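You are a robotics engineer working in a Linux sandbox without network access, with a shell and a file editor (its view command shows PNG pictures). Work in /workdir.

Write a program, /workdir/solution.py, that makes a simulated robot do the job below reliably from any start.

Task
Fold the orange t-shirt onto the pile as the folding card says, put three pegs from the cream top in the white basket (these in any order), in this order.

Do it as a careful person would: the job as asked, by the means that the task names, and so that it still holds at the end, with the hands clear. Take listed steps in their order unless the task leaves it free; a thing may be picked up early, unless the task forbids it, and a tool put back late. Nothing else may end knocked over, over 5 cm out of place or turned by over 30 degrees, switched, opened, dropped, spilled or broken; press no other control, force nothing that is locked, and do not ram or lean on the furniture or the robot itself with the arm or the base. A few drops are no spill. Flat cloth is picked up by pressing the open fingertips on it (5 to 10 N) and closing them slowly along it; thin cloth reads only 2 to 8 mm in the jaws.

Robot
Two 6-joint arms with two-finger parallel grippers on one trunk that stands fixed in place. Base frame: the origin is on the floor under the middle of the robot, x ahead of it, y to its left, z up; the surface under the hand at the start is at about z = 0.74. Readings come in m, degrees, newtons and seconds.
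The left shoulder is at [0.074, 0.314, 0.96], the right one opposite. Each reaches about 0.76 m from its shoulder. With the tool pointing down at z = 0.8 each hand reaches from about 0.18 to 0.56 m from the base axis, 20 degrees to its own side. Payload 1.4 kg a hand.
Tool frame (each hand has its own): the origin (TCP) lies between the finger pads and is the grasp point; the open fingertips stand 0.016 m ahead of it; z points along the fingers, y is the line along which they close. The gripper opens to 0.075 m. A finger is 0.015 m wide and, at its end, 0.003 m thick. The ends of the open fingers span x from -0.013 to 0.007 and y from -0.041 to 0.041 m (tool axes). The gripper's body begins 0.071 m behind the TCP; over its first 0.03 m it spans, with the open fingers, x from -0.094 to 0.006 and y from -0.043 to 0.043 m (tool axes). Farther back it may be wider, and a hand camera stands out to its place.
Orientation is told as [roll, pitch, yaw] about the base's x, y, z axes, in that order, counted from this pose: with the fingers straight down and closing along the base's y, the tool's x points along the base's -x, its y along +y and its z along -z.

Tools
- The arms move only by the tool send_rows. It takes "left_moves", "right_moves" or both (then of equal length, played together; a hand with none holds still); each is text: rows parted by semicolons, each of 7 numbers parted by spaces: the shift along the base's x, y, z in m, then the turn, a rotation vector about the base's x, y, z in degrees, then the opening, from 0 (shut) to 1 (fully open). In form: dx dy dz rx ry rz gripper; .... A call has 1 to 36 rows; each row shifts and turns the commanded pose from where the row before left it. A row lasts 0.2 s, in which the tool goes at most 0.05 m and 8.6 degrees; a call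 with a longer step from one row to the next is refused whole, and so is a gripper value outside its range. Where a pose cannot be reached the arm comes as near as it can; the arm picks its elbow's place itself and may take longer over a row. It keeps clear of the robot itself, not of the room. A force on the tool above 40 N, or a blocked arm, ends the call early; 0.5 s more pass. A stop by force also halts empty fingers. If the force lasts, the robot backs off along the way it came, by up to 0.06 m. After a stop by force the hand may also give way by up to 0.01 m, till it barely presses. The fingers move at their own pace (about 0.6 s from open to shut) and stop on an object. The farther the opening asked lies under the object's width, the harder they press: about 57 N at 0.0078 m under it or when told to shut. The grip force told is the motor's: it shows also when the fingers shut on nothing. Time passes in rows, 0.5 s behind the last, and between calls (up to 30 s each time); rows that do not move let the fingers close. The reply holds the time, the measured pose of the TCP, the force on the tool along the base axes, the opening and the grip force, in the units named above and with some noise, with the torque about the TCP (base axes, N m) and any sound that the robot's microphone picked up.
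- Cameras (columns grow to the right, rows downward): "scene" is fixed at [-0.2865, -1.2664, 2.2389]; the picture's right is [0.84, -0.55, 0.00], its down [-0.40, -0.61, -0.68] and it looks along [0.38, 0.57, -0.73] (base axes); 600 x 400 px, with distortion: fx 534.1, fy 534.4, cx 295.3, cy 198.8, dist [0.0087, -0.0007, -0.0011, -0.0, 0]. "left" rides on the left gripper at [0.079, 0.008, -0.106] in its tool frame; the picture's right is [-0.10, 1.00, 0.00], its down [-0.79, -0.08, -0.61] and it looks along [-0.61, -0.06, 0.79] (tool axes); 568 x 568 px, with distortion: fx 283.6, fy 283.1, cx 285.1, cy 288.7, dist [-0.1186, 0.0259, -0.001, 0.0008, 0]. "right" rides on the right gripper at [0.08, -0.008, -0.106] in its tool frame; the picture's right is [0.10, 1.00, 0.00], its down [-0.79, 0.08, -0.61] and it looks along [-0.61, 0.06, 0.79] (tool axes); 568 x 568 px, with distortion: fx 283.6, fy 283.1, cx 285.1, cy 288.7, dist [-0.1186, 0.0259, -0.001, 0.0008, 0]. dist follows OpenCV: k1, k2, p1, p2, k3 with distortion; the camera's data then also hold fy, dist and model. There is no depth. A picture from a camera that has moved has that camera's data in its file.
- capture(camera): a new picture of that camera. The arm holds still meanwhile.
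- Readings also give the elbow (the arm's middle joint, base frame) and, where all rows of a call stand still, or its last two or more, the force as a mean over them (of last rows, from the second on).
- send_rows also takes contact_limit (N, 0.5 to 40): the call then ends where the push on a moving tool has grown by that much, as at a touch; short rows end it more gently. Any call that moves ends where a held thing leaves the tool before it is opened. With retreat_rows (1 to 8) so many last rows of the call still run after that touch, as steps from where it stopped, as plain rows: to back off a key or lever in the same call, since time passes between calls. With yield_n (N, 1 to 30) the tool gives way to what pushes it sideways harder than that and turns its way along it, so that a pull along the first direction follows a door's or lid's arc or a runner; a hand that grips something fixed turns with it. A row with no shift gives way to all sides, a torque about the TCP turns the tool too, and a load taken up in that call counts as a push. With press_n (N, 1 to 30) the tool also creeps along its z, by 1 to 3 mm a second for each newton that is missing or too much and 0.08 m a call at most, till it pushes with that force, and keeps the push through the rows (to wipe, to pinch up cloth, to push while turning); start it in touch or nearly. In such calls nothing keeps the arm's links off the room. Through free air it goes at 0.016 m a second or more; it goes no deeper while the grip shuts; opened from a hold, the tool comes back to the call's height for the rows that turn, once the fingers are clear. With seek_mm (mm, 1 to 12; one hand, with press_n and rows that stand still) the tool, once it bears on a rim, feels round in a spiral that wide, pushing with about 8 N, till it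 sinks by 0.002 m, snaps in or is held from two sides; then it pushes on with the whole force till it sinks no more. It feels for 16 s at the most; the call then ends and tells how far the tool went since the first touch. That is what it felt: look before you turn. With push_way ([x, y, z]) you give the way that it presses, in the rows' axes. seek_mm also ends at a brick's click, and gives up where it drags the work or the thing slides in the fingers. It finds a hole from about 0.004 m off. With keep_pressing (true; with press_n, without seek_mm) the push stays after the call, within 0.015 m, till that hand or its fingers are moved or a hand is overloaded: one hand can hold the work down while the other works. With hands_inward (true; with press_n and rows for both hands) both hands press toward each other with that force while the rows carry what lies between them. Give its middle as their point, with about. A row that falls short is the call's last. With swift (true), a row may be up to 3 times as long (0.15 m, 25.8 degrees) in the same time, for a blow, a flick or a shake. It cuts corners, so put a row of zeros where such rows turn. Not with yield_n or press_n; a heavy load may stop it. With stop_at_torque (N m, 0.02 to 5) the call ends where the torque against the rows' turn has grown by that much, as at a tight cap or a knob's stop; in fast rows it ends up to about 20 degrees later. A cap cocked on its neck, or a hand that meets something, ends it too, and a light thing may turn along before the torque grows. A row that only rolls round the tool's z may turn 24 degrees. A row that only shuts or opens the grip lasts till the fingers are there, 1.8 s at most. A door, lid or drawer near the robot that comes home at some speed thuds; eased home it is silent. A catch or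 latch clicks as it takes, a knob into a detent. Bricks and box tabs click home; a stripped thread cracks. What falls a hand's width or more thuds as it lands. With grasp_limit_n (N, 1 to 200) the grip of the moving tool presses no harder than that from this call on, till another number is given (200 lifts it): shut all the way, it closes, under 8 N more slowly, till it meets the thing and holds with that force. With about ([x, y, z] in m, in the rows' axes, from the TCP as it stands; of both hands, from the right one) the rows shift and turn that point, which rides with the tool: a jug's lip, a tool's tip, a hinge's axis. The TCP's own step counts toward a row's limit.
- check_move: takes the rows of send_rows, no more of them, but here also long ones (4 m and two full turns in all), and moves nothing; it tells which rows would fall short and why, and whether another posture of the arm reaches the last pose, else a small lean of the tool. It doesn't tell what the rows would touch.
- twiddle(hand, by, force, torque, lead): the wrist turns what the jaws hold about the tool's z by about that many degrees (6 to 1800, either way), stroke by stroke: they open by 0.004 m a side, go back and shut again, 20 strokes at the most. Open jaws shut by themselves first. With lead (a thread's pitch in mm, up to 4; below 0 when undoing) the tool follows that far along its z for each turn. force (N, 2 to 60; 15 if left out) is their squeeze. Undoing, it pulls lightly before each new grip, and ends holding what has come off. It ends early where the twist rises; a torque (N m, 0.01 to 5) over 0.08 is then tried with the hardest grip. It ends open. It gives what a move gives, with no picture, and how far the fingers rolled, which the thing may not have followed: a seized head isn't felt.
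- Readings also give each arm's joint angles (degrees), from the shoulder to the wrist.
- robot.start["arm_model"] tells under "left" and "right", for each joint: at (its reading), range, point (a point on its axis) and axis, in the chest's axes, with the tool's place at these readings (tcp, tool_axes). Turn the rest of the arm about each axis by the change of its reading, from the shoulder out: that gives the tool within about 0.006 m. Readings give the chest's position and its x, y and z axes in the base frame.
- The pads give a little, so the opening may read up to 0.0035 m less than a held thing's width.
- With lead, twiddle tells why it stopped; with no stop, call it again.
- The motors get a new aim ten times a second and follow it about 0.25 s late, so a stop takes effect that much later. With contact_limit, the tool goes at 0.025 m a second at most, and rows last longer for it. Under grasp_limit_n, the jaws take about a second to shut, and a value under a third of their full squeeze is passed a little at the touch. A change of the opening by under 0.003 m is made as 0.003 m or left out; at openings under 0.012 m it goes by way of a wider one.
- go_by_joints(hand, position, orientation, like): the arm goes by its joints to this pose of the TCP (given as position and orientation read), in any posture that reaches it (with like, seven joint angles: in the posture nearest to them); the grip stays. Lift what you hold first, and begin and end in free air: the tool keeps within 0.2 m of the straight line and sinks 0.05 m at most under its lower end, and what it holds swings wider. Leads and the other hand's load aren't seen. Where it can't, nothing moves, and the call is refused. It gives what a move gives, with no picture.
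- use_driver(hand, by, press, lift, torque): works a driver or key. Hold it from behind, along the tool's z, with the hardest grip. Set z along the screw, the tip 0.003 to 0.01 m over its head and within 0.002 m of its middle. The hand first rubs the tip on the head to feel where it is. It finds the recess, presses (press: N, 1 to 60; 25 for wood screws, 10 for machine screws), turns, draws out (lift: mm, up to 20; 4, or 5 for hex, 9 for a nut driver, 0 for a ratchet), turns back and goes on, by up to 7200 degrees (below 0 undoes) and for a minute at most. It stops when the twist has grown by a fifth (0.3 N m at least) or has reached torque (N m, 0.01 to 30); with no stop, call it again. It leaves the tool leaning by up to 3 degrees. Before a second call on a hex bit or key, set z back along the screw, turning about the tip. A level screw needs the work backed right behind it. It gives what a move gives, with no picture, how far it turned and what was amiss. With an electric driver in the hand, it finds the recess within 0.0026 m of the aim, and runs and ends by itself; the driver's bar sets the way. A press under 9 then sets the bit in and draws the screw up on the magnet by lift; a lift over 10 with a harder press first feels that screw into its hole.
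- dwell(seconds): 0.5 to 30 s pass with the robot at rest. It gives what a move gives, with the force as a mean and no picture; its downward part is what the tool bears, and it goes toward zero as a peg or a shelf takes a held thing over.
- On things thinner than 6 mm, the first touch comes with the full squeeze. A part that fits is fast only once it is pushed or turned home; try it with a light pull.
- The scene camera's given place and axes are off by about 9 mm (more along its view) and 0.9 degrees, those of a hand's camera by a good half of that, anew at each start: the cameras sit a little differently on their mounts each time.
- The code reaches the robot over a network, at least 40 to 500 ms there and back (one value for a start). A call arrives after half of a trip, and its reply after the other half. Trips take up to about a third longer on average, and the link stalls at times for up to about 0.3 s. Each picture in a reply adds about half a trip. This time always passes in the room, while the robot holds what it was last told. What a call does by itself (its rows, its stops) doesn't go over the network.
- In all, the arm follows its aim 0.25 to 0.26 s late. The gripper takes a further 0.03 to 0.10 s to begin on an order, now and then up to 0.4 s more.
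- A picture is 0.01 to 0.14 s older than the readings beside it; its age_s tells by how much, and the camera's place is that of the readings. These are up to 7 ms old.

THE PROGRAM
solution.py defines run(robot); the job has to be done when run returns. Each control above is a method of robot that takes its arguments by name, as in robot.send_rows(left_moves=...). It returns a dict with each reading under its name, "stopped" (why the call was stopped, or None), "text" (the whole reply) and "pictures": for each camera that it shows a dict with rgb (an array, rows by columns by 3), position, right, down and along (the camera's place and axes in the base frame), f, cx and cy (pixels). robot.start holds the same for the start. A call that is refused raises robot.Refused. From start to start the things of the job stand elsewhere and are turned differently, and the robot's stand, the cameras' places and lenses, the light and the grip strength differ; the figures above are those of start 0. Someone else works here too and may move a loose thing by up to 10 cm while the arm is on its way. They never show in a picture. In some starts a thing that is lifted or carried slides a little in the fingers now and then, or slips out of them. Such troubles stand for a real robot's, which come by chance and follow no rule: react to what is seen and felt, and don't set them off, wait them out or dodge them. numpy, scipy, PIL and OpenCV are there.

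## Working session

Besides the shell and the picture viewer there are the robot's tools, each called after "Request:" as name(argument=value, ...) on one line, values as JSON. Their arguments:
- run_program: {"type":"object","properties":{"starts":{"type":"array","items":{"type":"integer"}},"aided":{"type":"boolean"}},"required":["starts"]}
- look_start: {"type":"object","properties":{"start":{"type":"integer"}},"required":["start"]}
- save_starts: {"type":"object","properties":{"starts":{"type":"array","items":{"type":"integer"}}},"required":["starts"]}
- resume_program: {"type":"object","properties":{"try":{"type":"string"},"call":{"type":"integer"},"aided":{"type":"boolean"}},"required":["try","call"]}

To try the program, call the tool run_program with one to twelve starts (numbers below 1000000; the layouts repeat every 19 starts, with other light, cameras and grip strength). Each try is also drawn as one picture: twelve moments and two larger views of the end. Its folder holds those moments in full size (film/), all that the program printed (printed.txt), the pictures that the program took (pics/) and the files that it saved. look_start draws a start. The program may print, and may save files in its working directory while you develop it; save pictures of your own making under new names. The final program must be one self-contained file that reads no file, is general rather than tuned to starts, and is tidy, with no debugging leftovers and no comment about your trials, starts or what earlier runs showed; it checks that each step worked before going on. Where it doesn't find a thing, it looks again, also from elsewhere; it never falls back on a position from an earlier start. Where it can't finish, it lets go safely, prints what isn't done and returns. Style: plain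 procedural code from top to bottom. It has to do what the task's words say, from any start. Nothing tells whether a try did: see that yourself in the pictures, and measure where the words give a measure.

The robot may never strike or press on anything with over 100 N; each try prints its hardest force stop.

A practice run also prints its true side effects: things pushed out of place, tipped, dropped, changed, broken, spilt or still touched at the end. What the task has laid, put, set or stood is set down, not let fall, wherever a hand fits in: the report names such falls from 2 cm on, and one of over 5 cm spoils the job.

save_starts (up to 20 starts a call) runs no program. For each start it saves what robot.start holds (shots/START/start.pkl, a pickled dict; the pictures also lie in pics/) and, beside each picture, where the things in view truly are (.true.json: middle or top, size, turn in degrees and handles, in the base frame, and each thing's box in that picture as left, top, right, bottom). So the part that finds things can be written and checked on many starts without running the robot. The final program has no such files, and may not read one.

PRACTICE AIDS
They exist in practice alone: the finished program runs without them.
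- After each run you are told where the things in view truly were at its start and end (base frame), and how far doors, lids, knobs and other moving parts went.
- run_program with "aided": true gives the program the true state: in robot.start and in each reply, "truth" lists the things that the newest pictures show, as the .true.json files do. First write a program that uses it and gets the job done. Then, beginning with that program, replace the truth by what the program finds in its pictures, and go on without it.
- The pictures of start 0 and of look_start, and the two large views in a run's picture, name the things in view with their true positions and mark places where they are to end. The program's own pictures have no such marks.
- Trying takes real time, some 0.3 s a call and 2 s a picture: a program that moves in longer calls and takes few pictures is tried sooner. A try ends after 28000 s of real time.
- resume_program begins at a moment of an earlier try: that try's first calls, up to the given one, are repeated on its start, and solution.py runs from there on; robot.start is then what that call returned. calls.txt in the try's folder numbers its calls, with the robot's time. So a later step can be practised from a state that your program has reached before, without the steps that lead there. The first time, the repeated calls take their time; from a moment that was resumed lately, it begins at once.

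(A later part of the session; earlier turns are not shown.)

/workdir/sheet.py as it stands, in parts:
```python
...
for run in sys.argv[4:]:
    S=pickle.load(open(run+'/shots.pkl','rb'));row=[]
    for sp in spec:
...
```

```bash
cd /workdir; for s in 4 23 42 61 80 99; do d=runs/006_start$s; echo $d $(grep -o "t=[0-9.]* wall=[0-9]*" $d/say.txt | tail -1); grep -vE "^  #|MARK" $d/say.txt | cut -c1-200; grep -E "reach|stop=[^N]" $d/say.txt | cut -c1-60; done; python3 sheet.py v/a.png 0.6 pinch:right,mid:left,end:left,end:right,done:left,done:right runs/006_start{4,23,42,61,80,99}
```

```text
runs/006_start4 t=27.9 wall=120
variant u 0.04 0 0
above [ 1.2276 -0.5066  3.5566] [1.3787 1.3699 7.6553]
pinched [  2.0198   7.907  -13.8808] [-0.2761 -3.9604 -9.3106]
{'left': 0.0, 'right': 0.0018}
end [-7.9534  4.0758 13.9076] [-2.0738  1.3755  7.3877]
runs/006_start23 t=34.5 wall=67
variant u 0.03 0.4 -0.3
above [0. 0. 0.] [0. 0. 0.]
pinched [0. 0. 0.] [0. 0. 0.]
{'left': 0.03, 'right': 0.0298}
end [0. 0. 0.] [0. 0. 0.]
  #17 send_rows [] t=21.3 wall=42 stop=None | l [0.2538, 0.1
  #18 send_rows ['press_n'] t=22.7 wall=44 stop=stopped in r
  #25 send_rows [] t=29.4 wall=58 stop=None | l [0.4636, 0.1
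  #28 send_rows [] t=32.5 wall=64 stop=None | l [0.4632, 0.1
runs/006_start42 t=38.3 wall=203
variant v 0.035 0 0
above [-1.6918  1.0074  5.1176] [0.9479 0.9694 4.8017]
pinched [ -8.937    2.7457 -14.8818] [-3.6314  3.3549 -7.4295]
{'left': 0.0, 'right': 0.0027}
end [-8.0885  2.1118  9.811 ] [-5.687   2.8617  7.8375]
runs/006_start61 t=43.4 wall=188
variant w 0.04 0 0
above [-1.4644  1.5142  4.5318] [0.8907 0.024  5.4109]
pinched [  4.5824  -1.5793 -11.8776] [  6.0229   2.8065 -14.3141]
{'left': 0.0023, 'right': 0.0}
end [-5.9188  2.429  11.9532] [-4.3511  0.1693  8.7437]
runs/006_start80 t=29.2 wall=160
variant v 0.03 0 -0.5
above [ 1.1279 -1.4999  5.3716] [ 1.2022 -0.0432  3.8658]
pinched [-3.0292  1.4405 -4.0317] [-2.4878  1.3426 -1.4488]
{'left': 0.0016, 'right': 0.0029}
end [0. 0. 0.] [0. 0. 0.]
  #25 send_rows [] t=24.3 wall=140 stop=None | l [0.4262, 0.
  #28 send_rows [] t=26.2 wall=158 stop=None | l [0.4247, 0.
runs/006_start99 t=31.3 wall=147
variant u 0.022 0 0
above [ 1.4368 -1.999   4.6534] [1.9817 0.8381 5.1071]
pinched [  4.7505   4.3573 -10.1076] [ 2.3542 -2.2488 -8.1279]
{'left': 0.002, 'right': 0.0}
end [-14.6303   3.7514   4.4513] [-5.9425  0.7158  4.8242]
  #21 send_rows [] t=22.5 wall=86 stop=stopped in row 4 (rig
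```

View /workdir/v/a.png

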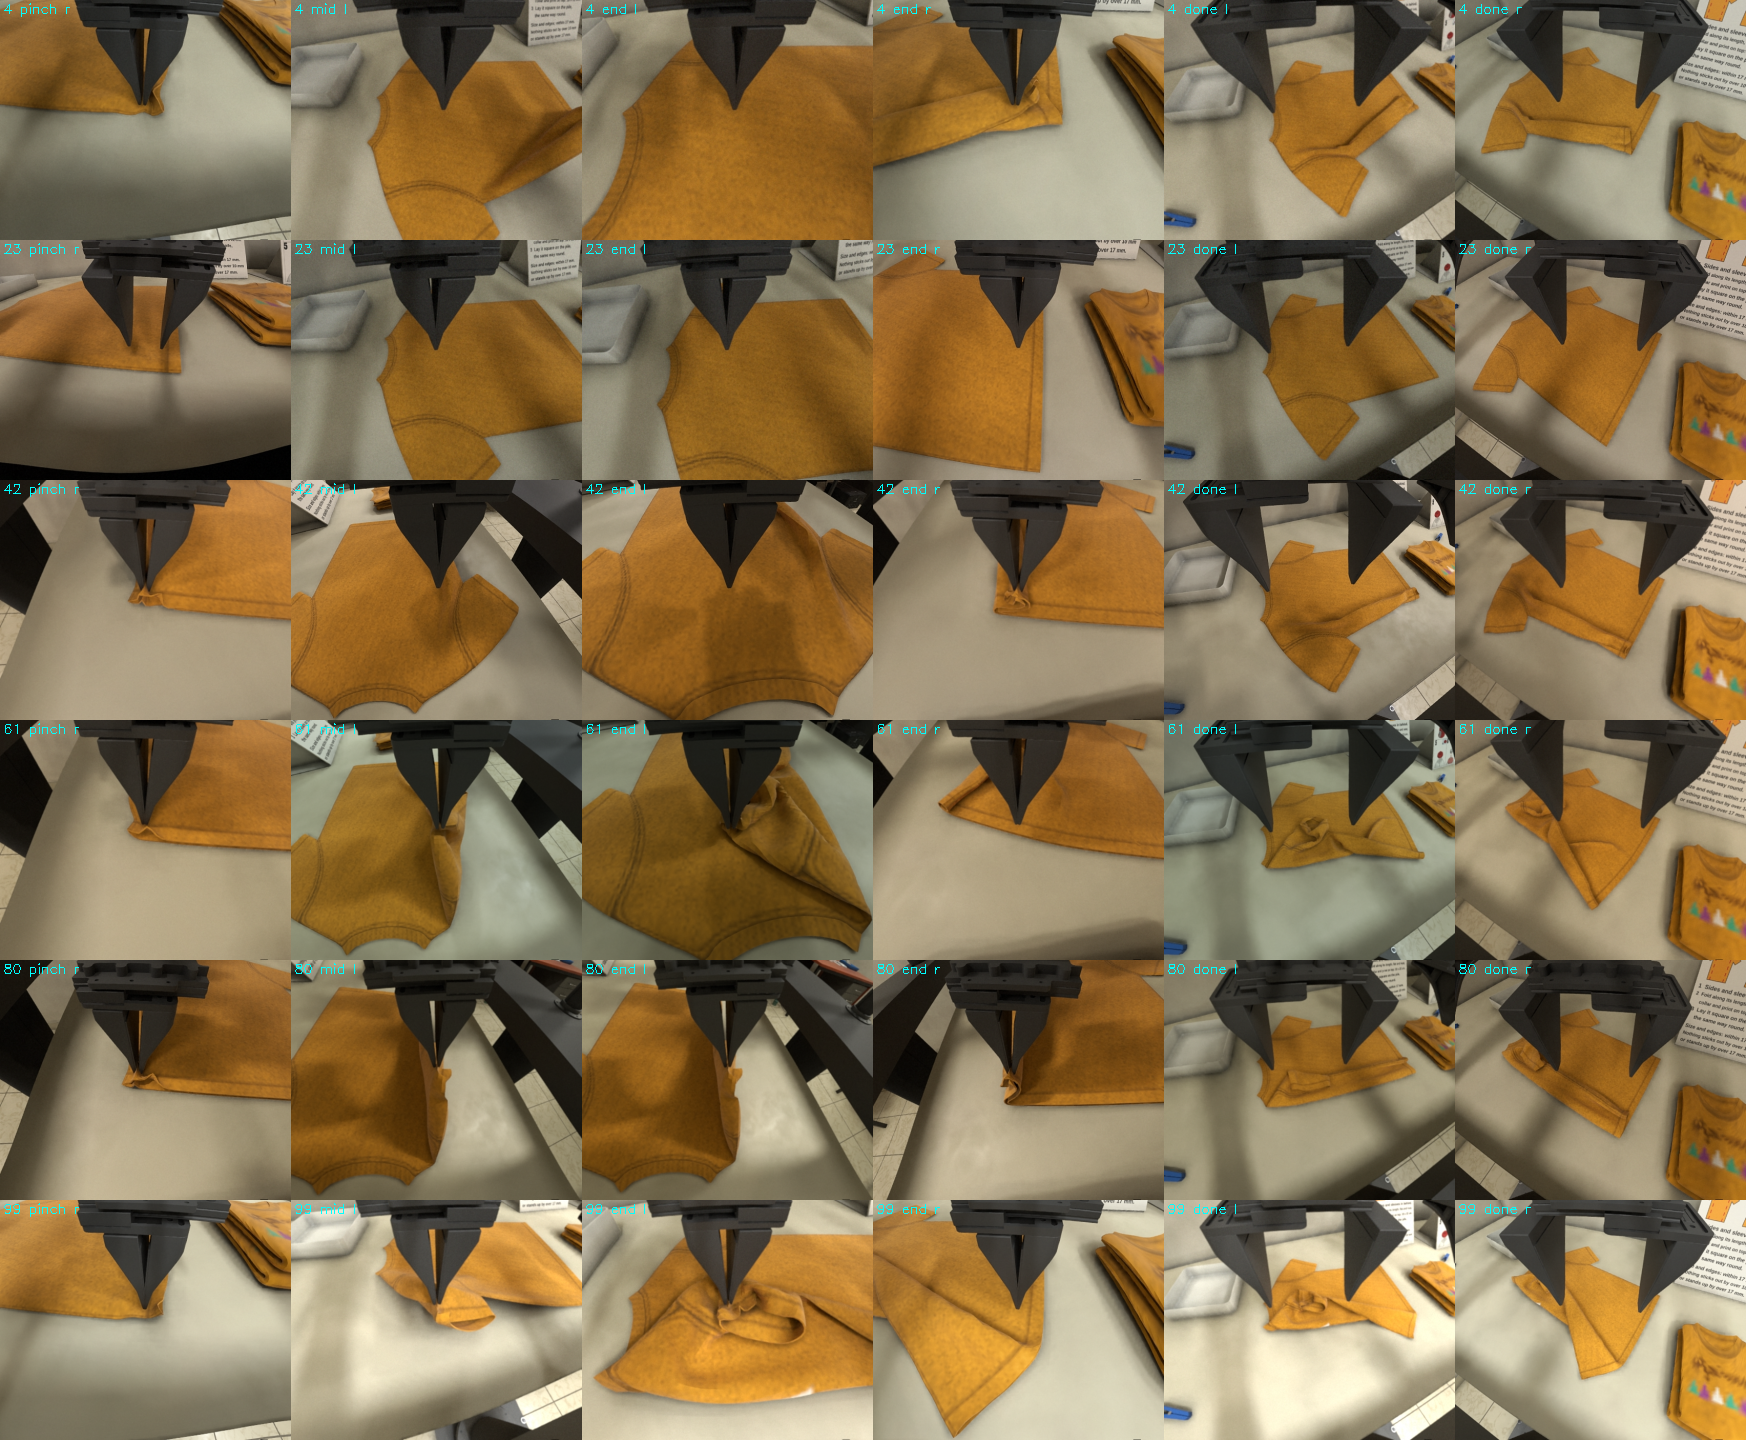

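```bash
cd /workdir; grep -h -E "#17|#18" runs/006_start{23,4,42}/say.txt | cut -c1-420; grep -h "#21" runs/006_start99/say.txt | cut -c1-400;  grep -h "#25" runs/006_start80/say.txt | cut -c130-420; grep -h "#18" runs/006_start{61,80,99}/say.txt | cut -c1-200; cat > crop.py <<'EOF'
import sys,pickle
from core import *
# crop.py out halfsize zoom cols spec runs... : crops round the fingertips
out,hs,z,nc,spec=sys.argv[1],int(sys.argv[2]),float(sys.argv[3]),int(sys.argv[4]),sys.argv[5].split(',')
T=[]
for run in sys.argv[6:]:
    S=pickle.load(open(run+'/shots.pkl','rb'))
    for sp in spec:
        tag,_,cam=sp.partition(':')
        for t,v in S:
            if (t==tag or (tag.endswith('*') and t.startswith(tag[:-1]))) and v['name']!='scene' and (not cam or v['name']==cam):
                im=np.ascontiguousarray(cv2.resize(v['rgb'][::-1,::-1][max(0,310-hs):310+hs,max(0,284-hs):284+hs],None,fx=z,fy=z,interpolation=cv2.INTER_CUBIC))
                cv2.putText(im,run.split('start')[-1]+' '+t+' '+v['name'][0],(3,13),0,0.45,(0,255,255),1); T.append(im)
while len(T)%nc: T.append(T[0]*0)
cv2.imwrite(out,np.vstack([np.hstack(T[i:i+nc]) for i in range(0,len(T),nc)])[:,:,::-1])
EOF
python3 crop.py v/a.png 90 1.7 5 pinch:left runs/006_start{4,42,61,80,99}; python3 crop.py v/b.png 90 1.7 5 pinch:right runs/006_start{4,42,61,80,99}; python3 -c "
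import cv2,numpy as np; cv2.imwrite('v/a.png',np.vstack([cv2.imread('v/a.png'),cv2.imread('v/b.png')]))"
```

```text
  #17 send_rows [] t=21.3 wall=42 stop=None | l [0.2538, 0.1595, 0.804] F[-0.3, 0.8, 2.0] w0.03 0.0 | r [0.271, -0.1429, 0.8026] F[-0.2, -0.7, 1.8] w0.0298 0.0 left hand out of reach, approached as far as the arm can: row 8 (row 8: the arm would meet the robot's body; short by 0.014 m and 0.0 degrees) right hand out of reach, approached as far as the arm can: row 8 (row 8: the arm would meet the robot's body; short b
  #18 send_rows ['press_n'] t=22.7 wall=44 stop=stopped in row 3 (left hand): the force on the tool passed its limit at 48 N (the readings are from after the stop) (hand on the robot's body); the commanded pose is now the measured one | l [0.2478, 0.15, 0.7866] F[2.7, -1.4, 1.8] w0.03 0.1 | r [0.2692, -0.1311, 0.7892] F[3.4, -2.5, 3.0] w0.0298 0.1
  #17 send_rows [] t=15.2 wall=35 stop=None | l [0.2571, 0.1582, 0.7769] F[0.7, -0.3, 2.3] w0.04 0.0 | r [0.28, -0.1422, 0.7766] F[-0.1, -0.4, 1.6] w0.04 0.1
  #18 send_rows ['press_n'] t=18.2 wall=52 stop=None | l [0.2548, 0.1462, 0.7581] F[-2.0, 4.5, 10.3] w0.0 10.7 | r [0.2818, -0.127, 0.759] F[-1.4, -3.6, 9.0] w0.0018 21.8
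  #17 send_rows [] t=21.9 wall=40 stop=None | l [0.2612, 0.1583, 0.7805] F[0.7, 0.5, 1.8] w0.0339 0.1 | r [0.2799, -0.1533, 0.77] F[0.2, -0.3, 2.2] w0.0339 0.0
  #18 send_rows ['press_n'] t=25.1 wall=67 stop=None | l [0.2714, 0.1564, 0.7593] F[-4.5, 1.4, 9.9] w0.0 10.9 | r [0.2925, -0.1544, 0.7562] F[-5.2, -0.6, 7.2] w0.0027 56.2
  #21 send_rows [] t=22.5 wall=86 stop=stopped in row 4 (right hand): the held thing left the tool; the commanded pose is now the measured one | l [0.2929, 0.1512, 0.8535] F[-0.8, -1.0, -1.1] w0.002 29.8 | r [0.2908, -0.1459, 0.8048] F[-0.5, 1.9, -3.1] w0.0 40.1 stopped in row 4 (right hand): the held thing left the tool; the commanded pose is now the measured one
007] F[-4.0, -0.8, 0.7] w0.0029 51.1 left hand out of reach, approached as far as the arm can: row 2 (row 2: joint 4 at its end (1 is at the shoulder); short by 0.022 m and 2.0 degrees)
  #18 send_rows ['press_n'] t=30.4 wall=109 stop=None | l [0.2546, 0.1584, 0.76] F[-0.5, 0.5, 8.7] w0.0023 12.9 | r [0.2767, -0.1494, 0.7568] F[-0.8, -0.4, 8.7] w0.0 1.6
  #18 send_rows ['press_n'] t=20.7 wall=72 stop=None | l [0.2734, 0.1574, 0.7599] F[-4.7, 0.4, 7.1] w0.0016 39.0 | r [0.2876, -0.1533, 0.7563] F[-4.5, -0.8, 8.7] w0.0029 51.1
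  #18 send_rows ['press_n'] t=20.1 wall=60 stop=None | l [0.2612, 0.1611, 0.7581] F[-1.0, 3.4, 8.8] w0.002 29.4 | r [0.28, -0.1433, 0.7587] F[-1.2, -3.8, 7.9] w0.0 40.1
```

View /workdir/v/a.png

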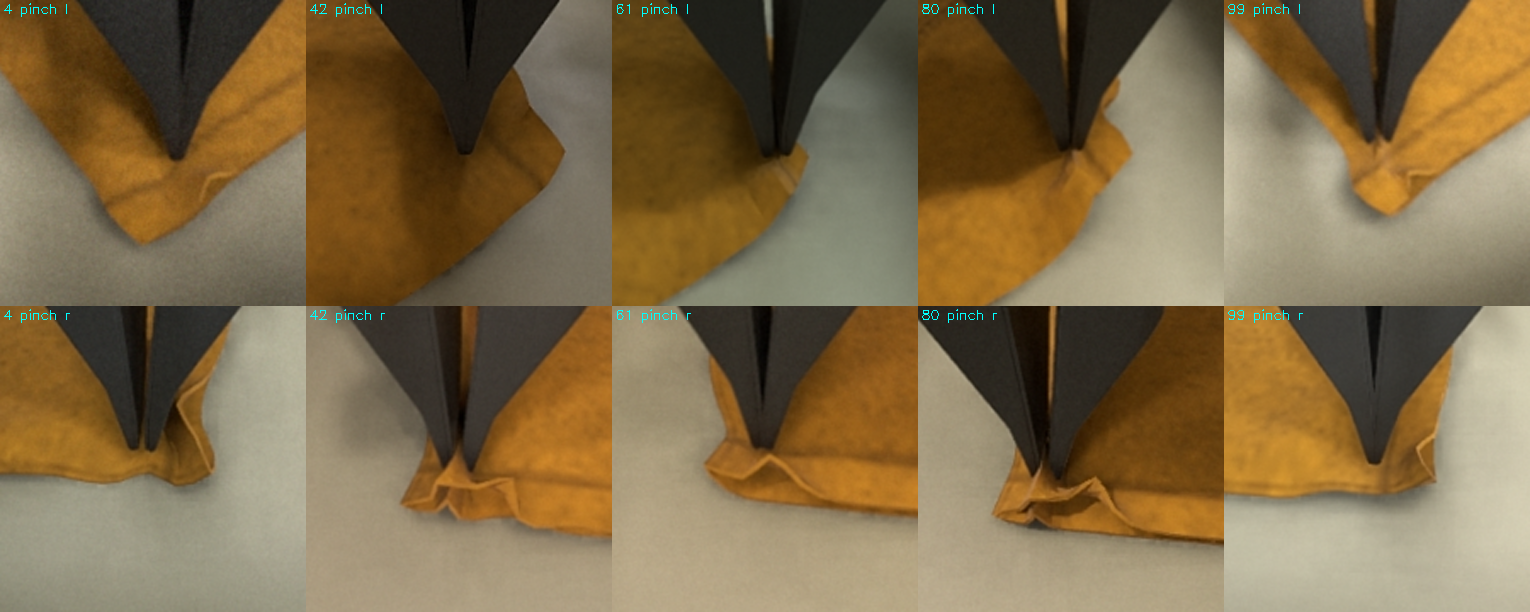

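```bash
cd /workdir && ls && cat core.py
```

```text
D.pkl
cloth.py
core.py
crop.py
dev.py
e1.py
e2.py
e3.py
e4.py
fit1.py
fit2.py
fit3.py
fit4.py
fit5.py
kin.py
lib0.py
mont.py
pics
runs
sheet.py
shots
solution.py
start0
t1.py
t2.py
t3.py
v
views.pkl
viz.py
import cv2
import numpy as np
from scipy.spatial.transform import Rotation

HANDS = ("left", "right")
SIDE = {"left": 1.0, "right": -1.0}
TABLE = 0.74
CLOTH = TABLE + 0.002
TIP = 0.016
FULL_OPEN = 0.075
DOWN = np.diag([-1.0, 1.0, -1.0])
UP = np.array([0.0, 0.0, 1.0])
JOINTS = [0, 1, 3, 4, 5, 6]
WRIST_SAG = 0.021
SQUARE_ARM = np.radians([0, 0, 90, 90, 90, 0])

# Half the outline of the flat t-shirt: u from the hem to the collar, v from its middle line.
HALF_OUTLINE = np.array([[0.0, 0.1665], [0.261, 0.1651], [0.2446, 0.2013], [0.3407, 0.2561], [0.3974, 0.1521],
                         [0.4312, 0.066], [0.4423, 0.0527], [0.4308, 0.032], [0.4266, 0.0]])
OUTLINE = np.vstack([HALF_OUTLINE, (HALF_OUTLINE * [1, -1])[-2::-1]])


class Trouble(Exception):
    """A step could not be done."""


# ---------------------------------------------------------------- geometry

def turn(vector):
    return cv2.Rodrigues(np.asarray(vector, float))[0]


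def turn_vector(matrix):
    return Rotation.from_matrix(matrix).as_rotvec()


def unit(vector):
    return np.asarray(vector, float) / max(np.linalg.norm(vector), 1e-9)


def heading(angle):
    return np.array([np.cos(angle), np.sin(angle)])


def bearing(vector):
    return np.arctan2(vector[1], vector[0])


def wrap(angle, period=2 * np.pi):
    return (angle + period / 2) % period - period / 2


def at(xy, z):
    return np.array([xy[0], xy[1], z])


def to_world(frame, points):
    """frame is (x, y, angle) on the table."""
    c, s = heading(frame[2])
    return np.asarray(points, float) @ np.array([[c, s], [-s, c]]) + frame[:2]


def to_frame(frame, points):
    c, s = heading(frame[2])
    return (np.asarray(points, float)[..., :2] - frame[:2]) @ np.array([[c, -s], [s, c]])


def tool_axes(yaw, lean=0.0, roll=0.0):
    """Fingers down, turned by yaw, their tips swung ahead by lean and to the left by roll."""
    return turn([0, 0, yaw]) @ turn([roll, 0, 0]) @ turn([0, -lean, 0]) @ DOWN


# ---------------------------------------------------------------- the arms

def forward(arm, q):
    """TCP, tool axes, and the joints' points and axes at the joint angles q."""
    axes, shift, points, directions = np.eye(3), np.zeros(3), [], []
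    for point, axis, angle in zip(arm["points"], arm["axes"], q - arm["at"]):
        points.append(axes @ point + shift)
        directions.append(axes @ axis)
        axes = axes @ turn(axis * angle)
        shift = points[-1] - axes @ point
    return axes @ arm["tcp"] + shift, axes @ arm["tool"], np.array(points), np.array(directions)


def true_forward(arm, q):
    """As forward, from the joints' readings, with the calibrated offsets, the wrist's sag and the arm's true stand."""
    q = q + arm["offsets"]
    q[3] -= WRIST_SAG * np.sin(np.sum((q - SQUARE_ARM)[1:4]))
    tcp, tool, points, directions = forward(arm, q)
    tilt, foot = turn(arm["stand"][:3]), arm["points"][0]
    shift = foot - tilt @ foot + arm["stand"][3:]
    return tilt @ tcp + shift, tilt @ tool, points @ tilt.T + shift, directions @ tilt.T


def inverse(arm, tip, axes):
    """Joint readings that truly put the fingertips there, and how much room they leave (below 0: out of reach)."""
    tcp, tool, points, directions = arm["square"]
    untilt = turn(-arm["stand"][:3])
    tip, axes = points[0] + untilt @ (tip - arm["stand"][3:] - points[0]), untilt @ axes
    wrist0 = at(points[5], points[4][2])
    wrist = tip - TIP * axes[:, 2] - axes @ tool.T @ (tcp - wrist0)
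    swing = bearing(wrist - points[0])
    m = turn([0, 0, -swing]) @ axes @ tool.T
    pitch, side, roll = np.arctan2(m[0, 2], m[2, 2]), -np.arcsin(np.clip(m[1, 2], -1, 1)), np.arctan2(m[1, 0], m[1, 1])
    link = points[3][2] - wrist0[2]
    out = np.linalg.norm((wrist - points[0])[:2]) + link * np.sin(pitch) - (points[1][0] - points[0][0])
    rise = wrist[2] + link * np.cos(pitch) - points[1][2]
    upper, fore = points[2] - points[1], points[3] - points[2]
    a, b, span = np.linalg.norm(upper), np.linalg.norm(fore), np.hypot(out, rise)
    bend = np.arccos(np.clip((span ** 2 - a * a - b * b) / (2 * a * b), -1, 1))
    shoulder = np.arctan2(out, rise) - np.arctan2(b * np.sin(bend), a + b * np.cos(bend))
    elbow = bend - np.arctan2(fore[0], fore[2])
    change = np.array([swing * directions[0][2], shoulder, elbow, pitch + WRIST_SAG * np.sin(pitch) - shoulder - elbow,
                       side * directions[4][0], roll * directions[5][2]])
    q = SQUARE_ARM + change - arm["offsets"]
    room = min(np.min(q - arm["range"][:, 0]), np.min(arm["range"][:, 1] - q), 5 * (a + b - span))
    return q, room


def make_arm(start, hand):
    model, chest = start["arm_model"][hand], np.array(start["chest position"])
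    arm = {"at": np.radians(model["at"])[JOINTS], "range": np.radians(model["range"])[JOINTS],
           "points": np.array(model["point"])[JOINTS] + chest,
           "axes": np.array([unit(model["axis"][j]) for j in JOINTS]), "tcp": np.array(model["tcp"]) + chest,
           "tool": Rotation.from_matrix(np.array(model["tool_axes"]).T).as_matrix(),
           "offsets": np.zeros(6), "mount": np.zeros(6), "stand": np.zeros(6),
           "grip": min(1.0, start[hand + "_width"] / FULL_OPEN)}
    arm["square"] = forward(arm, SQUARE_ARM)
    arm["base"] = arm["points"][0][:2]
    arm["command"] = read_pose(start, hand)
    return arm


def read_pose(reply, hand):
    axes = Rotation.from_euler("xyz", reply[hand + "_orientation"], degrees=True).as_matrix() @ DOWN
    return np.array(reply[hand + "_position"]), axes


def read_joints(reply, hand):
    return np.radians(reply[hand + "_joint angles"])[JOINTS]


def true_pose(job, hand):
    """Where the fingertips and the tool's axes truly are."""
    tcp, axes = true_forward(job[hand], read_joints(job["reply"], hand))[:2]
    return tcp + TIP * axes[:, 2], axes


def reaches(job, hand, tip, axes, margin=0.04):
    return inverse(job[hand], tip, axes)[1] > margin


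def command_for(arm, tip, axes):
    return forward(arm, inverse(arm, tip, axes)[0])[:2]


def row_text(rows):
    return "; ".join(" ".join(f"{value:.5f}" for value in row) for row in rows)


def play(job, paths, **options):
    """Sends, for each hand, one row for each (fingertips, axes, opening) of its path; long steps are split."""
    commands = {hand: [job[hand]["command"] + (job[hand]["grip"],)]
                + [command_for(job[hand], tip, axes) + (grip,) for tip, axes, grip in path]
                for hand, path in paths.items()}
    rows = {hand: [] for hand in paths}
    for i in range(len(next(iter(paths.values())))):
        steps = {hand: np.r_[c[i + 1][0] - c[i][0], np.degrees(turn_vector(c[i + 1][1] @ c[i][1].T))]
                 for hand, c in commands.items()}
        parts = int(max(max(np.linalg.norm(s[:3]) / 0.049, np.linalg.norm(s[3:]) / 8.5) for s in steps.values())) + 1
        for hand, step in steps.items():
            grips = np.linspace(commands[hand][i][2], commands[hand][i + 1][2], parts + 1)[1:]
            rows[hand] += [np.r_[step / parts, np.clip(grip, 0, 1)] for grip in grips]
    whole = True
    for first in range(0, len(next(iter(rows.values()))), 36):
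        reply = job["robot"].send_rows(**{hand + "_moves": row_text(rows[hand][first:first + 36]) for hand in rows},
                                       **options)
        job["reply"] = reply
        whole = not reply["stopped"] and "approached as far" not in reply["text"]
        if not whole:
            break
    for hand, path in paths.items():
        arm = job[hand]
        arm["command"], arm["grip"], arm["goal"] = commands[hand][-1][:2], path[-1][2], path[-1][:2]
        if not whole:
            arm["command"], arm["goal"] = read_pose(reply, hand), true_pose(job, hand)
    return whole


def between(first, second, share):
    return (first[0] + share * (second[0] - first[0]),
            turn(share * turn_vector(second[1] @ first[1].T)) @ first[1], first[2] + share * (second[2] - first[2]))


def lay_out(job, legs):
    """legs is a list of (speed in m a row, {hand: (fingertips, axes, opening)}); None keeps what was before."""
    hands = [hand for hand in HANDS if any(hand in goals for _, goals in legs)]
    now = {hand: job[hand]["goal"] + (job[hand]["grip"],) for hand in hands}
    paths = {hand: [] for hand in hands}
    for speed, goals in legs:
        then = {hand: tuple(old if new is None else new for old, new in zip(now[hand], goals.get(hand, now[hand])))
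                for hand in hands}
        count = 1 + int(max(max(np.linalg.norm(then[hand][0] - now[hand][0]) / speed,
                                np.linalg.norm(turn_vector(then[hand][1] @ now[hand][1].T)) / 0.14) for hand in hands))
        for hand in hands:
            paths[hand] += [between(now[hand], then[hand], (i + 1) / count) for i in range(count)]
        now = then
    return paths


def move(job, *legs, **options):
    return play(job, lay_out(job, legs), **options)


# ---------------------------------------------------------------- the cameras

def as_view(job, name, picture):
    view = dict(picture, name=name)
    view["given"] = (np.array(picture["position"], float),
                     Rotation.from_matrix(np.array([picture["right"], picture["down"], picture["along"]]).T).as_matrix())
    if name in HANDS:
        tcp, axes = read_pose(job["reply"], name)
        view["q"] = read_joints(job["reply"], name)
        view["on_tool"] = (axes.T @ (view["given"][0] - tcp), axes.T @ view["given"][1])
    view["wobble"] = np.zeros(3)
    place_camera(job, view)
    return view


def place_camera(job, view):
    """Sets the view's true place and axes from the calibration."""
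    if view["name"] in HANDS:
        arm = job[view["name"]]
        tcp, tool, points, directions = true_forward(arm, view["q"])
        view["place"] = tcp + tool @ (view["on_tool"][0] + arm["mount"][3:])
        view["axes"] = turn(view["wobble"]) @ tool @ turn(arm["mount"][:3]) @ view["on_tool"][1]
        view["chain"] = (tool, points, directions)
    else:
        view["place"] = view["given"][0] + job["scene_mount"][3:]
        view["axes"] = turn(job["scene_mount"][:3]) @ view["given"][1]


def look(job, name):
    return as_view(job, name, job["robot"].capture(camera=name)["pictures"][name])


def project(view, points):
    local = (np.asarray(points, float) - view["place"]) @ view["axes"]
    depth = np.maximum(local[..., 2], 1e-3)
    x, y = local[..., 0] / depth, local[..., 1] / depth
    k1, k2, p1, p2, k3 = view.get("dist", np.zeros(5))
    r2 = np.minimum(x * x + y * y, 4.0)
    radial = 1 + r2 * (k1 + r2 * (k2 + r2 * k3))
    pixels = np.stack([view["f"] * (x * radial + 2 * p1 * x * y + p2 * (r2 + 2 * x * x)) + view["cx"],
                       view.get("fy", view["f"]) * (y * radial + p1 * (r2 + 2 * y * y) + 2 * p2 * x * y) + view["cy"]], -1)
    pixels[(local[..., 2] < 0.01) | (r2 >= 4.0)] = -1000
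    return pixels


def sight_lines(view, pixels):
    """Directions of these pixels in the camera's own axes."""
    matrix = np.array([[view["f"], 0, view["cx"]], [0, view.get("fy", view["f"]), view["cy"]], [0, 0, 1]])
    flat = cv2.undistortPointsIter(np.asarray(pixels, float).reshape(-1, 1, 2), matrix,
                                   np.array(view.get("dist", np.zeros(5)), float), None, None, (3, 20, 1e-6))[:, 0]
    return np.c_[flat, np.ones(len(flat))]


def on_level(view, lines, z):
    rays = lines @ view["axes"].T
    return view["place"] + rays * ((z - view["place"][2]) / np.minimum(rays[:, 2], -0.02))[:, None]


def grid(frame, u_range, v_range, cell):
    u, v = np.meshgrid(np.arange(*u_range, cell), np.arange(*v_range, cell), indexing="ij")
    return to_world(frame, np.stack([u, v], -1))


def sample(view, image, points, z):
    """What the image shows at these table points, taken to lie at the height z; 0 outside the picture."""
    pixels = project(view, np.dstack([points, np.full(points.shape[:2], z)])).astype(np.float32)
    return cv2.remap(image, pixels[..., 0], pixels[..., 1], cv2.INTER_LINEAR)


def smooth(view):
    if "smooth" not in view:
        view["smooth"] = cv2.GaussianBlur(view["rgb"].astype(np.float32), (0, 0), 0.7)
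    return view["smooth"]


def orange_mask(view):
    r, g, b = np.moveaxis(smooth(view), -1, 0)
    mask = (r - b > 0.40 * (r + b + 12)) & (g > 0.45 * r) & (g < 0.95 * r) & (r > 45)
    return cv2.morphologyEx(mask.astype(np.uint8), cv2.MORPH_OPEN, np.ones((3, 3), np.uint8))


def bare_mask(view):
    """Light, nearly grey pixels: the table top and the like, but not the robot's dark parts."""
    r, g, b = np.moveaxis(smooth(view), -1, 0)
    return ((np.abs(r - b) < 0.3 * (r + b)) & (g > 0.55 * np.percentile(g[::4, ::4], 85))).astype(np.uint8)


def orange_edges(view, step=3):
    """Sight lines to the places where orange cloth borders on the light table, and to points just outside them."""
    mask, image = orange_mask(view), smooth(view)
    contours = [c[::step, 0] for c in cv2.findContours(mask, cv2.RETR_LIST, cv2.CHAIN_APPROX_NONE)[0] if len(c) > 40]
    pixels = np.vstack(contours + [np.zeros((0, 2), int)])
    pixels = pixels[np.all((pixels > 6) & (pixels < np.array(mask.shape[::-1]) - 7), axis=1)]
    if len(pixels) == 0:
        return np.zeros((0, 3)), np.zeros((0, 3))
    soft = cv2.GaussianBlur(mask.astype(np.float32), (0, 0), 1.5)
    outward = -np.stack([cv2.Sobel(soft, cv2.CV_32F, *d)[pixels[:, 1], pixels[:, 0]] for d in ((1, 0), (0, 1))], 1)
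    outward /= np.linalg.norm(outward, axis=1)[:, None] + 1e-9
    across = (pixels[:, None] + outward[:, None] * np.arange(-4, 5.1, 0.5)[None, :, None]).astype(np.float32)
    profile = cv2.remap(image, across[..., 0], across[..., 1], cv2.INTER_LINEAR)
    inside, outside = profile[:, :2].mean(1), profile[:, -2:].mean(1)
    clear = (outside[:, 1] > 0.75 * inside[:, 1]) & (outside[:, 2] > inside[:, 2] + 25)
    blue = (profile[..., 2] - inside[:, 2:]) / np.maximum(outside[:, 2:] - inside[:, 2:], 1)
    edge = pixels + outward * (0.5 * np.clip(1 - blue, 0, 1).sum(1) - 4.25)[:, None]
    along = outward[:, ::-1] * [1, -1]
    return sight_lines(view, edge)[clear], sight_lines(view, edge + along)[clear]


def edges_on_table(view, z=CLOTH):
    """The cloth's edge as points at the height z, with their outward normals."""
    if "edges" not in view:
        view["edges"] = orange_edges(view)
    points, beside = (on_level(view, lines, z) for lines in view["edges"])
    along = (beside - points)[:, :2]
    return points, along[:, ::-1] * [1, -1] / (np.linalg.norm(along, axis=1)[:, None] + 1e-9)


def match_outline(frame, outline, points, normals):
    """For each edge point: its distance outside the nearest side that faces its way, that side's normal, and the gap."""
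    corners = to_world(frame, outline)
    sides = np.roll(corners, -1, 0) - corners
    lengths = np.linalg.norm(sides, axis=1)
    facing = sides[:, ::-1] * [-1, 1] / lengths[:, None]
    offset = points[:, None, :2] - corners
    share = np.clip((offset * sides).sum(-1) / lengths ** 2, 0, 1)
    gap = np.linalg.norm(offset - share[..., None] * sides, axis=-1) + (normals @ facing.T < 0.75)
    side, each = gap.argmin(1), np.arange(len(points))
    return (offset[each, side] * facing[side]).sum(1), facing[side], gap[each, side]


def find_shirt(views):
    """The flat shirt's frame, roughly, and the share of it that was seen."""
    cell, origin = 0.008, np.array([-0.1, -1.1, 0.0])
    points = grid(origin, (0, 1.3), (0, 2.1), cell)
    votes = sum(sample(view, orange_mask(view).astype(np.float32) - bare_mask(view), points, CLOTH) for view in views)
    votes = np.clip(votes, -1, 1)
    middle, best = np.array([0.23, 0.0]), (-np.inf, None)
    for angle in np.radians(np.arange(0, 360, 5)):
        shape = np.zeros((85, 85), np.float32)
        corners = to_world(np.array([0, 0, angle]), OUTLINE - middle) / cell + 42
        cv2.fillPoly(shape, [np.round(corners[:, ::-1]).astype(np.int32)], 1.0)
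        rim = cv2.dilate(shape, np.ones((7, 7), np.uint8)) - shape
        score = cv2.matchTemplate(votes, shape - rim, cv2.TM_CCORR) / (shape.sum() + rim.sum())
        i, j = np.unravel_index(score.argmax(), score.shape)
        if score[i, j] > best[0]:
            centre = origin[:2] + (np.array([i, j]) + 42) * cell
            best = (score[i, j], np.r_[centre - middle[0] * heading(angle), angle])
    return best[1], best[0]


def calibrate(job, views, shirt):
    """Fits the shirt's frame, the joints' offsets and the cameras' mounts so that all views show the shirt's outline.

    Returns the frame and, for each view, how many edge points agree with it.
    """
    arm_spread = np.r_[np.radians([0.8, 1.2, 1.6, 2.8, 2.3, 1.8]), [0.006] * 3, [0.003] * 3,
                       0.009, 0.007, 0.0001, 0.006, 0.005, 0.004]
    spread = np.r_[0.05, 0.05, 0.1, [0.016] * 3, [0.012] * 3, arm_spread, arm_spread, [0.003] * 3 * len(views)]
    first = {"left": 9, "right": 27}
    x = np.concatenate([np.zeros(3), job["scene_mount"]] + [job[hand][key] for hand in HANDS for key in ("offsets", "mount", "stand")]
                       + [view["wobble"] for view in views])
    for scale in (40, 40, 30, 30, 20, 20, 14, 10, 7, 5, 3.5, 2.5, 2, 1.5, 1.5):
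        normal, pull, agreeing = np.diag(spread ** -2.0), -x / spread ** 2, []
        frame = shirt + x[:3]
        for k, view in enumerate(views):
            place_camera(job, view)
            points, normals = edges_on_table(view)
            error, facing, gap = match_outline(frame, OUTLINE, points, normals)
            rays = points - view["place"]
            distance = np.linalg.norm(rays, axis=1)
            pixel = distance ** 2 / -rays[:, 2] / view["f"]
            push = np.c_[facing, -(facing * rays[:, :2]).sum(1) / rays[:, 2]]
            slope = np.zeros((len(points), len(x)))
            lever = points[:, :2] - frame[:2]
            slope[:, :3] = -np.c_[facing, lever[:, 0] * facing[:, 1] - lever[:, 1] * facing[:, 0]]
            swing = np.cross(rays, push)
            if view["name"] in HANDS:
                tool, pivots, directions = view["chain"]
                by_joint = (np.cross(points[:, None] - pivots, push[:, None]) * directions).sum(-1)
                i = first[view["name"]]
                slope[:, i:i + 18] = np.c_[by_joint, swing @ tool, push @ tool, np.cross(points - pivots[0], push), push]
                slope[:, 45 + 3 * k:48 + 3 * k] = swing
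            else:
                slope[:, 3:9] = np.c_[swing, push]
            near = pixel * (scale if view["name"] in HANDS else max(0.3 * scale, 1.0))
            weight = (distance < 2.5) / (1 + (gap / near) ** 2) ** 2 / (2 * pixel + 1.5 * near) ** 2
            normal += slope.T @ (slope * weight[:, None])
            pull -= slope.T @ (error * weight)
            agreeing.append(int((gap < near).sum()))
        x += np.linalg.solve(normal, pull)
        job["scene_mount"] = x[3:9].copy()
        for hand, i in first.items():
            job[hand]["offsets"], job[hand]["mount"], job[hand]["stand"] = x[i:i + 18].reshape(3, 6).copy()
        for k, view in enumerate(views):
            view["wobble"] = x[45 + 3 * k:48 + 3 * k].copy()
    for view in views:
        place_camera(job, view)
    for hand in HANDS:
        job[hand]["goal"] = true_pose(job, hand)
    return shirt + x[:3], agreeing


def within_reach(job, hand, tip, axes, most_lean=0.6):
    """The pose leaned away from the arm's base as far as needed, and then drawn in if that is not enough."""
    outward = at(unit(tip[:2] - job[hand]["base"]), 0)
    for back in np.arange(0, 0.3, 0.02):
        for lean in np.arange(0, most_lean + 1e-6, 0.04):
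            pose = tip - back * outward, turn(lean * np.cross(outward, UP)) @ axes
            if reaches(job, hand, *pose, margin=0.07):
                return pose
    raise Trouble("a place is out of the arm's reach")


def visit(job, poses, grip=1.0):
    """Takes the hands to (fingertips, yaw, lean) and returns their pictures."""
    move(job, (0.045, {hand: within_reach(job, hand, np.array(tip), tool_axes(yaw, lean)) + (grip,)
                       for hand, (tip, yaw, lean) in poses.items()}), (0.045, {}))
    return [look(job, hand) for hand in poses]


def survey(job):
    """Finds the flat shirt and calibrates arms and cameras on it."""
    views = visit(job, {"left": ([0.30, 0.12, 1.02], -0.4, 0.25), "right": ([0.30, -0.27, 1.02], 0.3, 0.25)})
    shirt, seen = find_shirt(views)
    shirt, agreeing = calibrate(job, views, shirt)
    x, y = to_world(shirt, [0.23, 0.0])
    for dx, dy, z, yaw, lean in ((-0.10, 0.36, 0.98, 1.2, 0.2), (0.0, 0.2, 0.87, 1.0, 0.2), (-0.13, 0.15, 0.86, 0.0, 0.0),
                                 (-0.12, 0.16, 0.93, -0.5, 0.0)):
        views += visit(job, {hand: ([x + dx, y + SIDE[hand] * dy, z], -SIDE[hand] * yaw, lean) for hand in HANDS})
        if len(views) == 4:
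            views.append(look(job, "scene"))
    shirt, agreeing = calibrate(job, views, shirt)
    return shirt, agreeing, views


def begin(robot):
    job = {"robot": robot, "reply": robot.start, "scene_mount": np.zeros(6)}
    for hand in HANDS:
        job[hand] = make_arm(robot.start, hand)
        job[hand]["goal"] = true_pose(job, hand)
    return job
```

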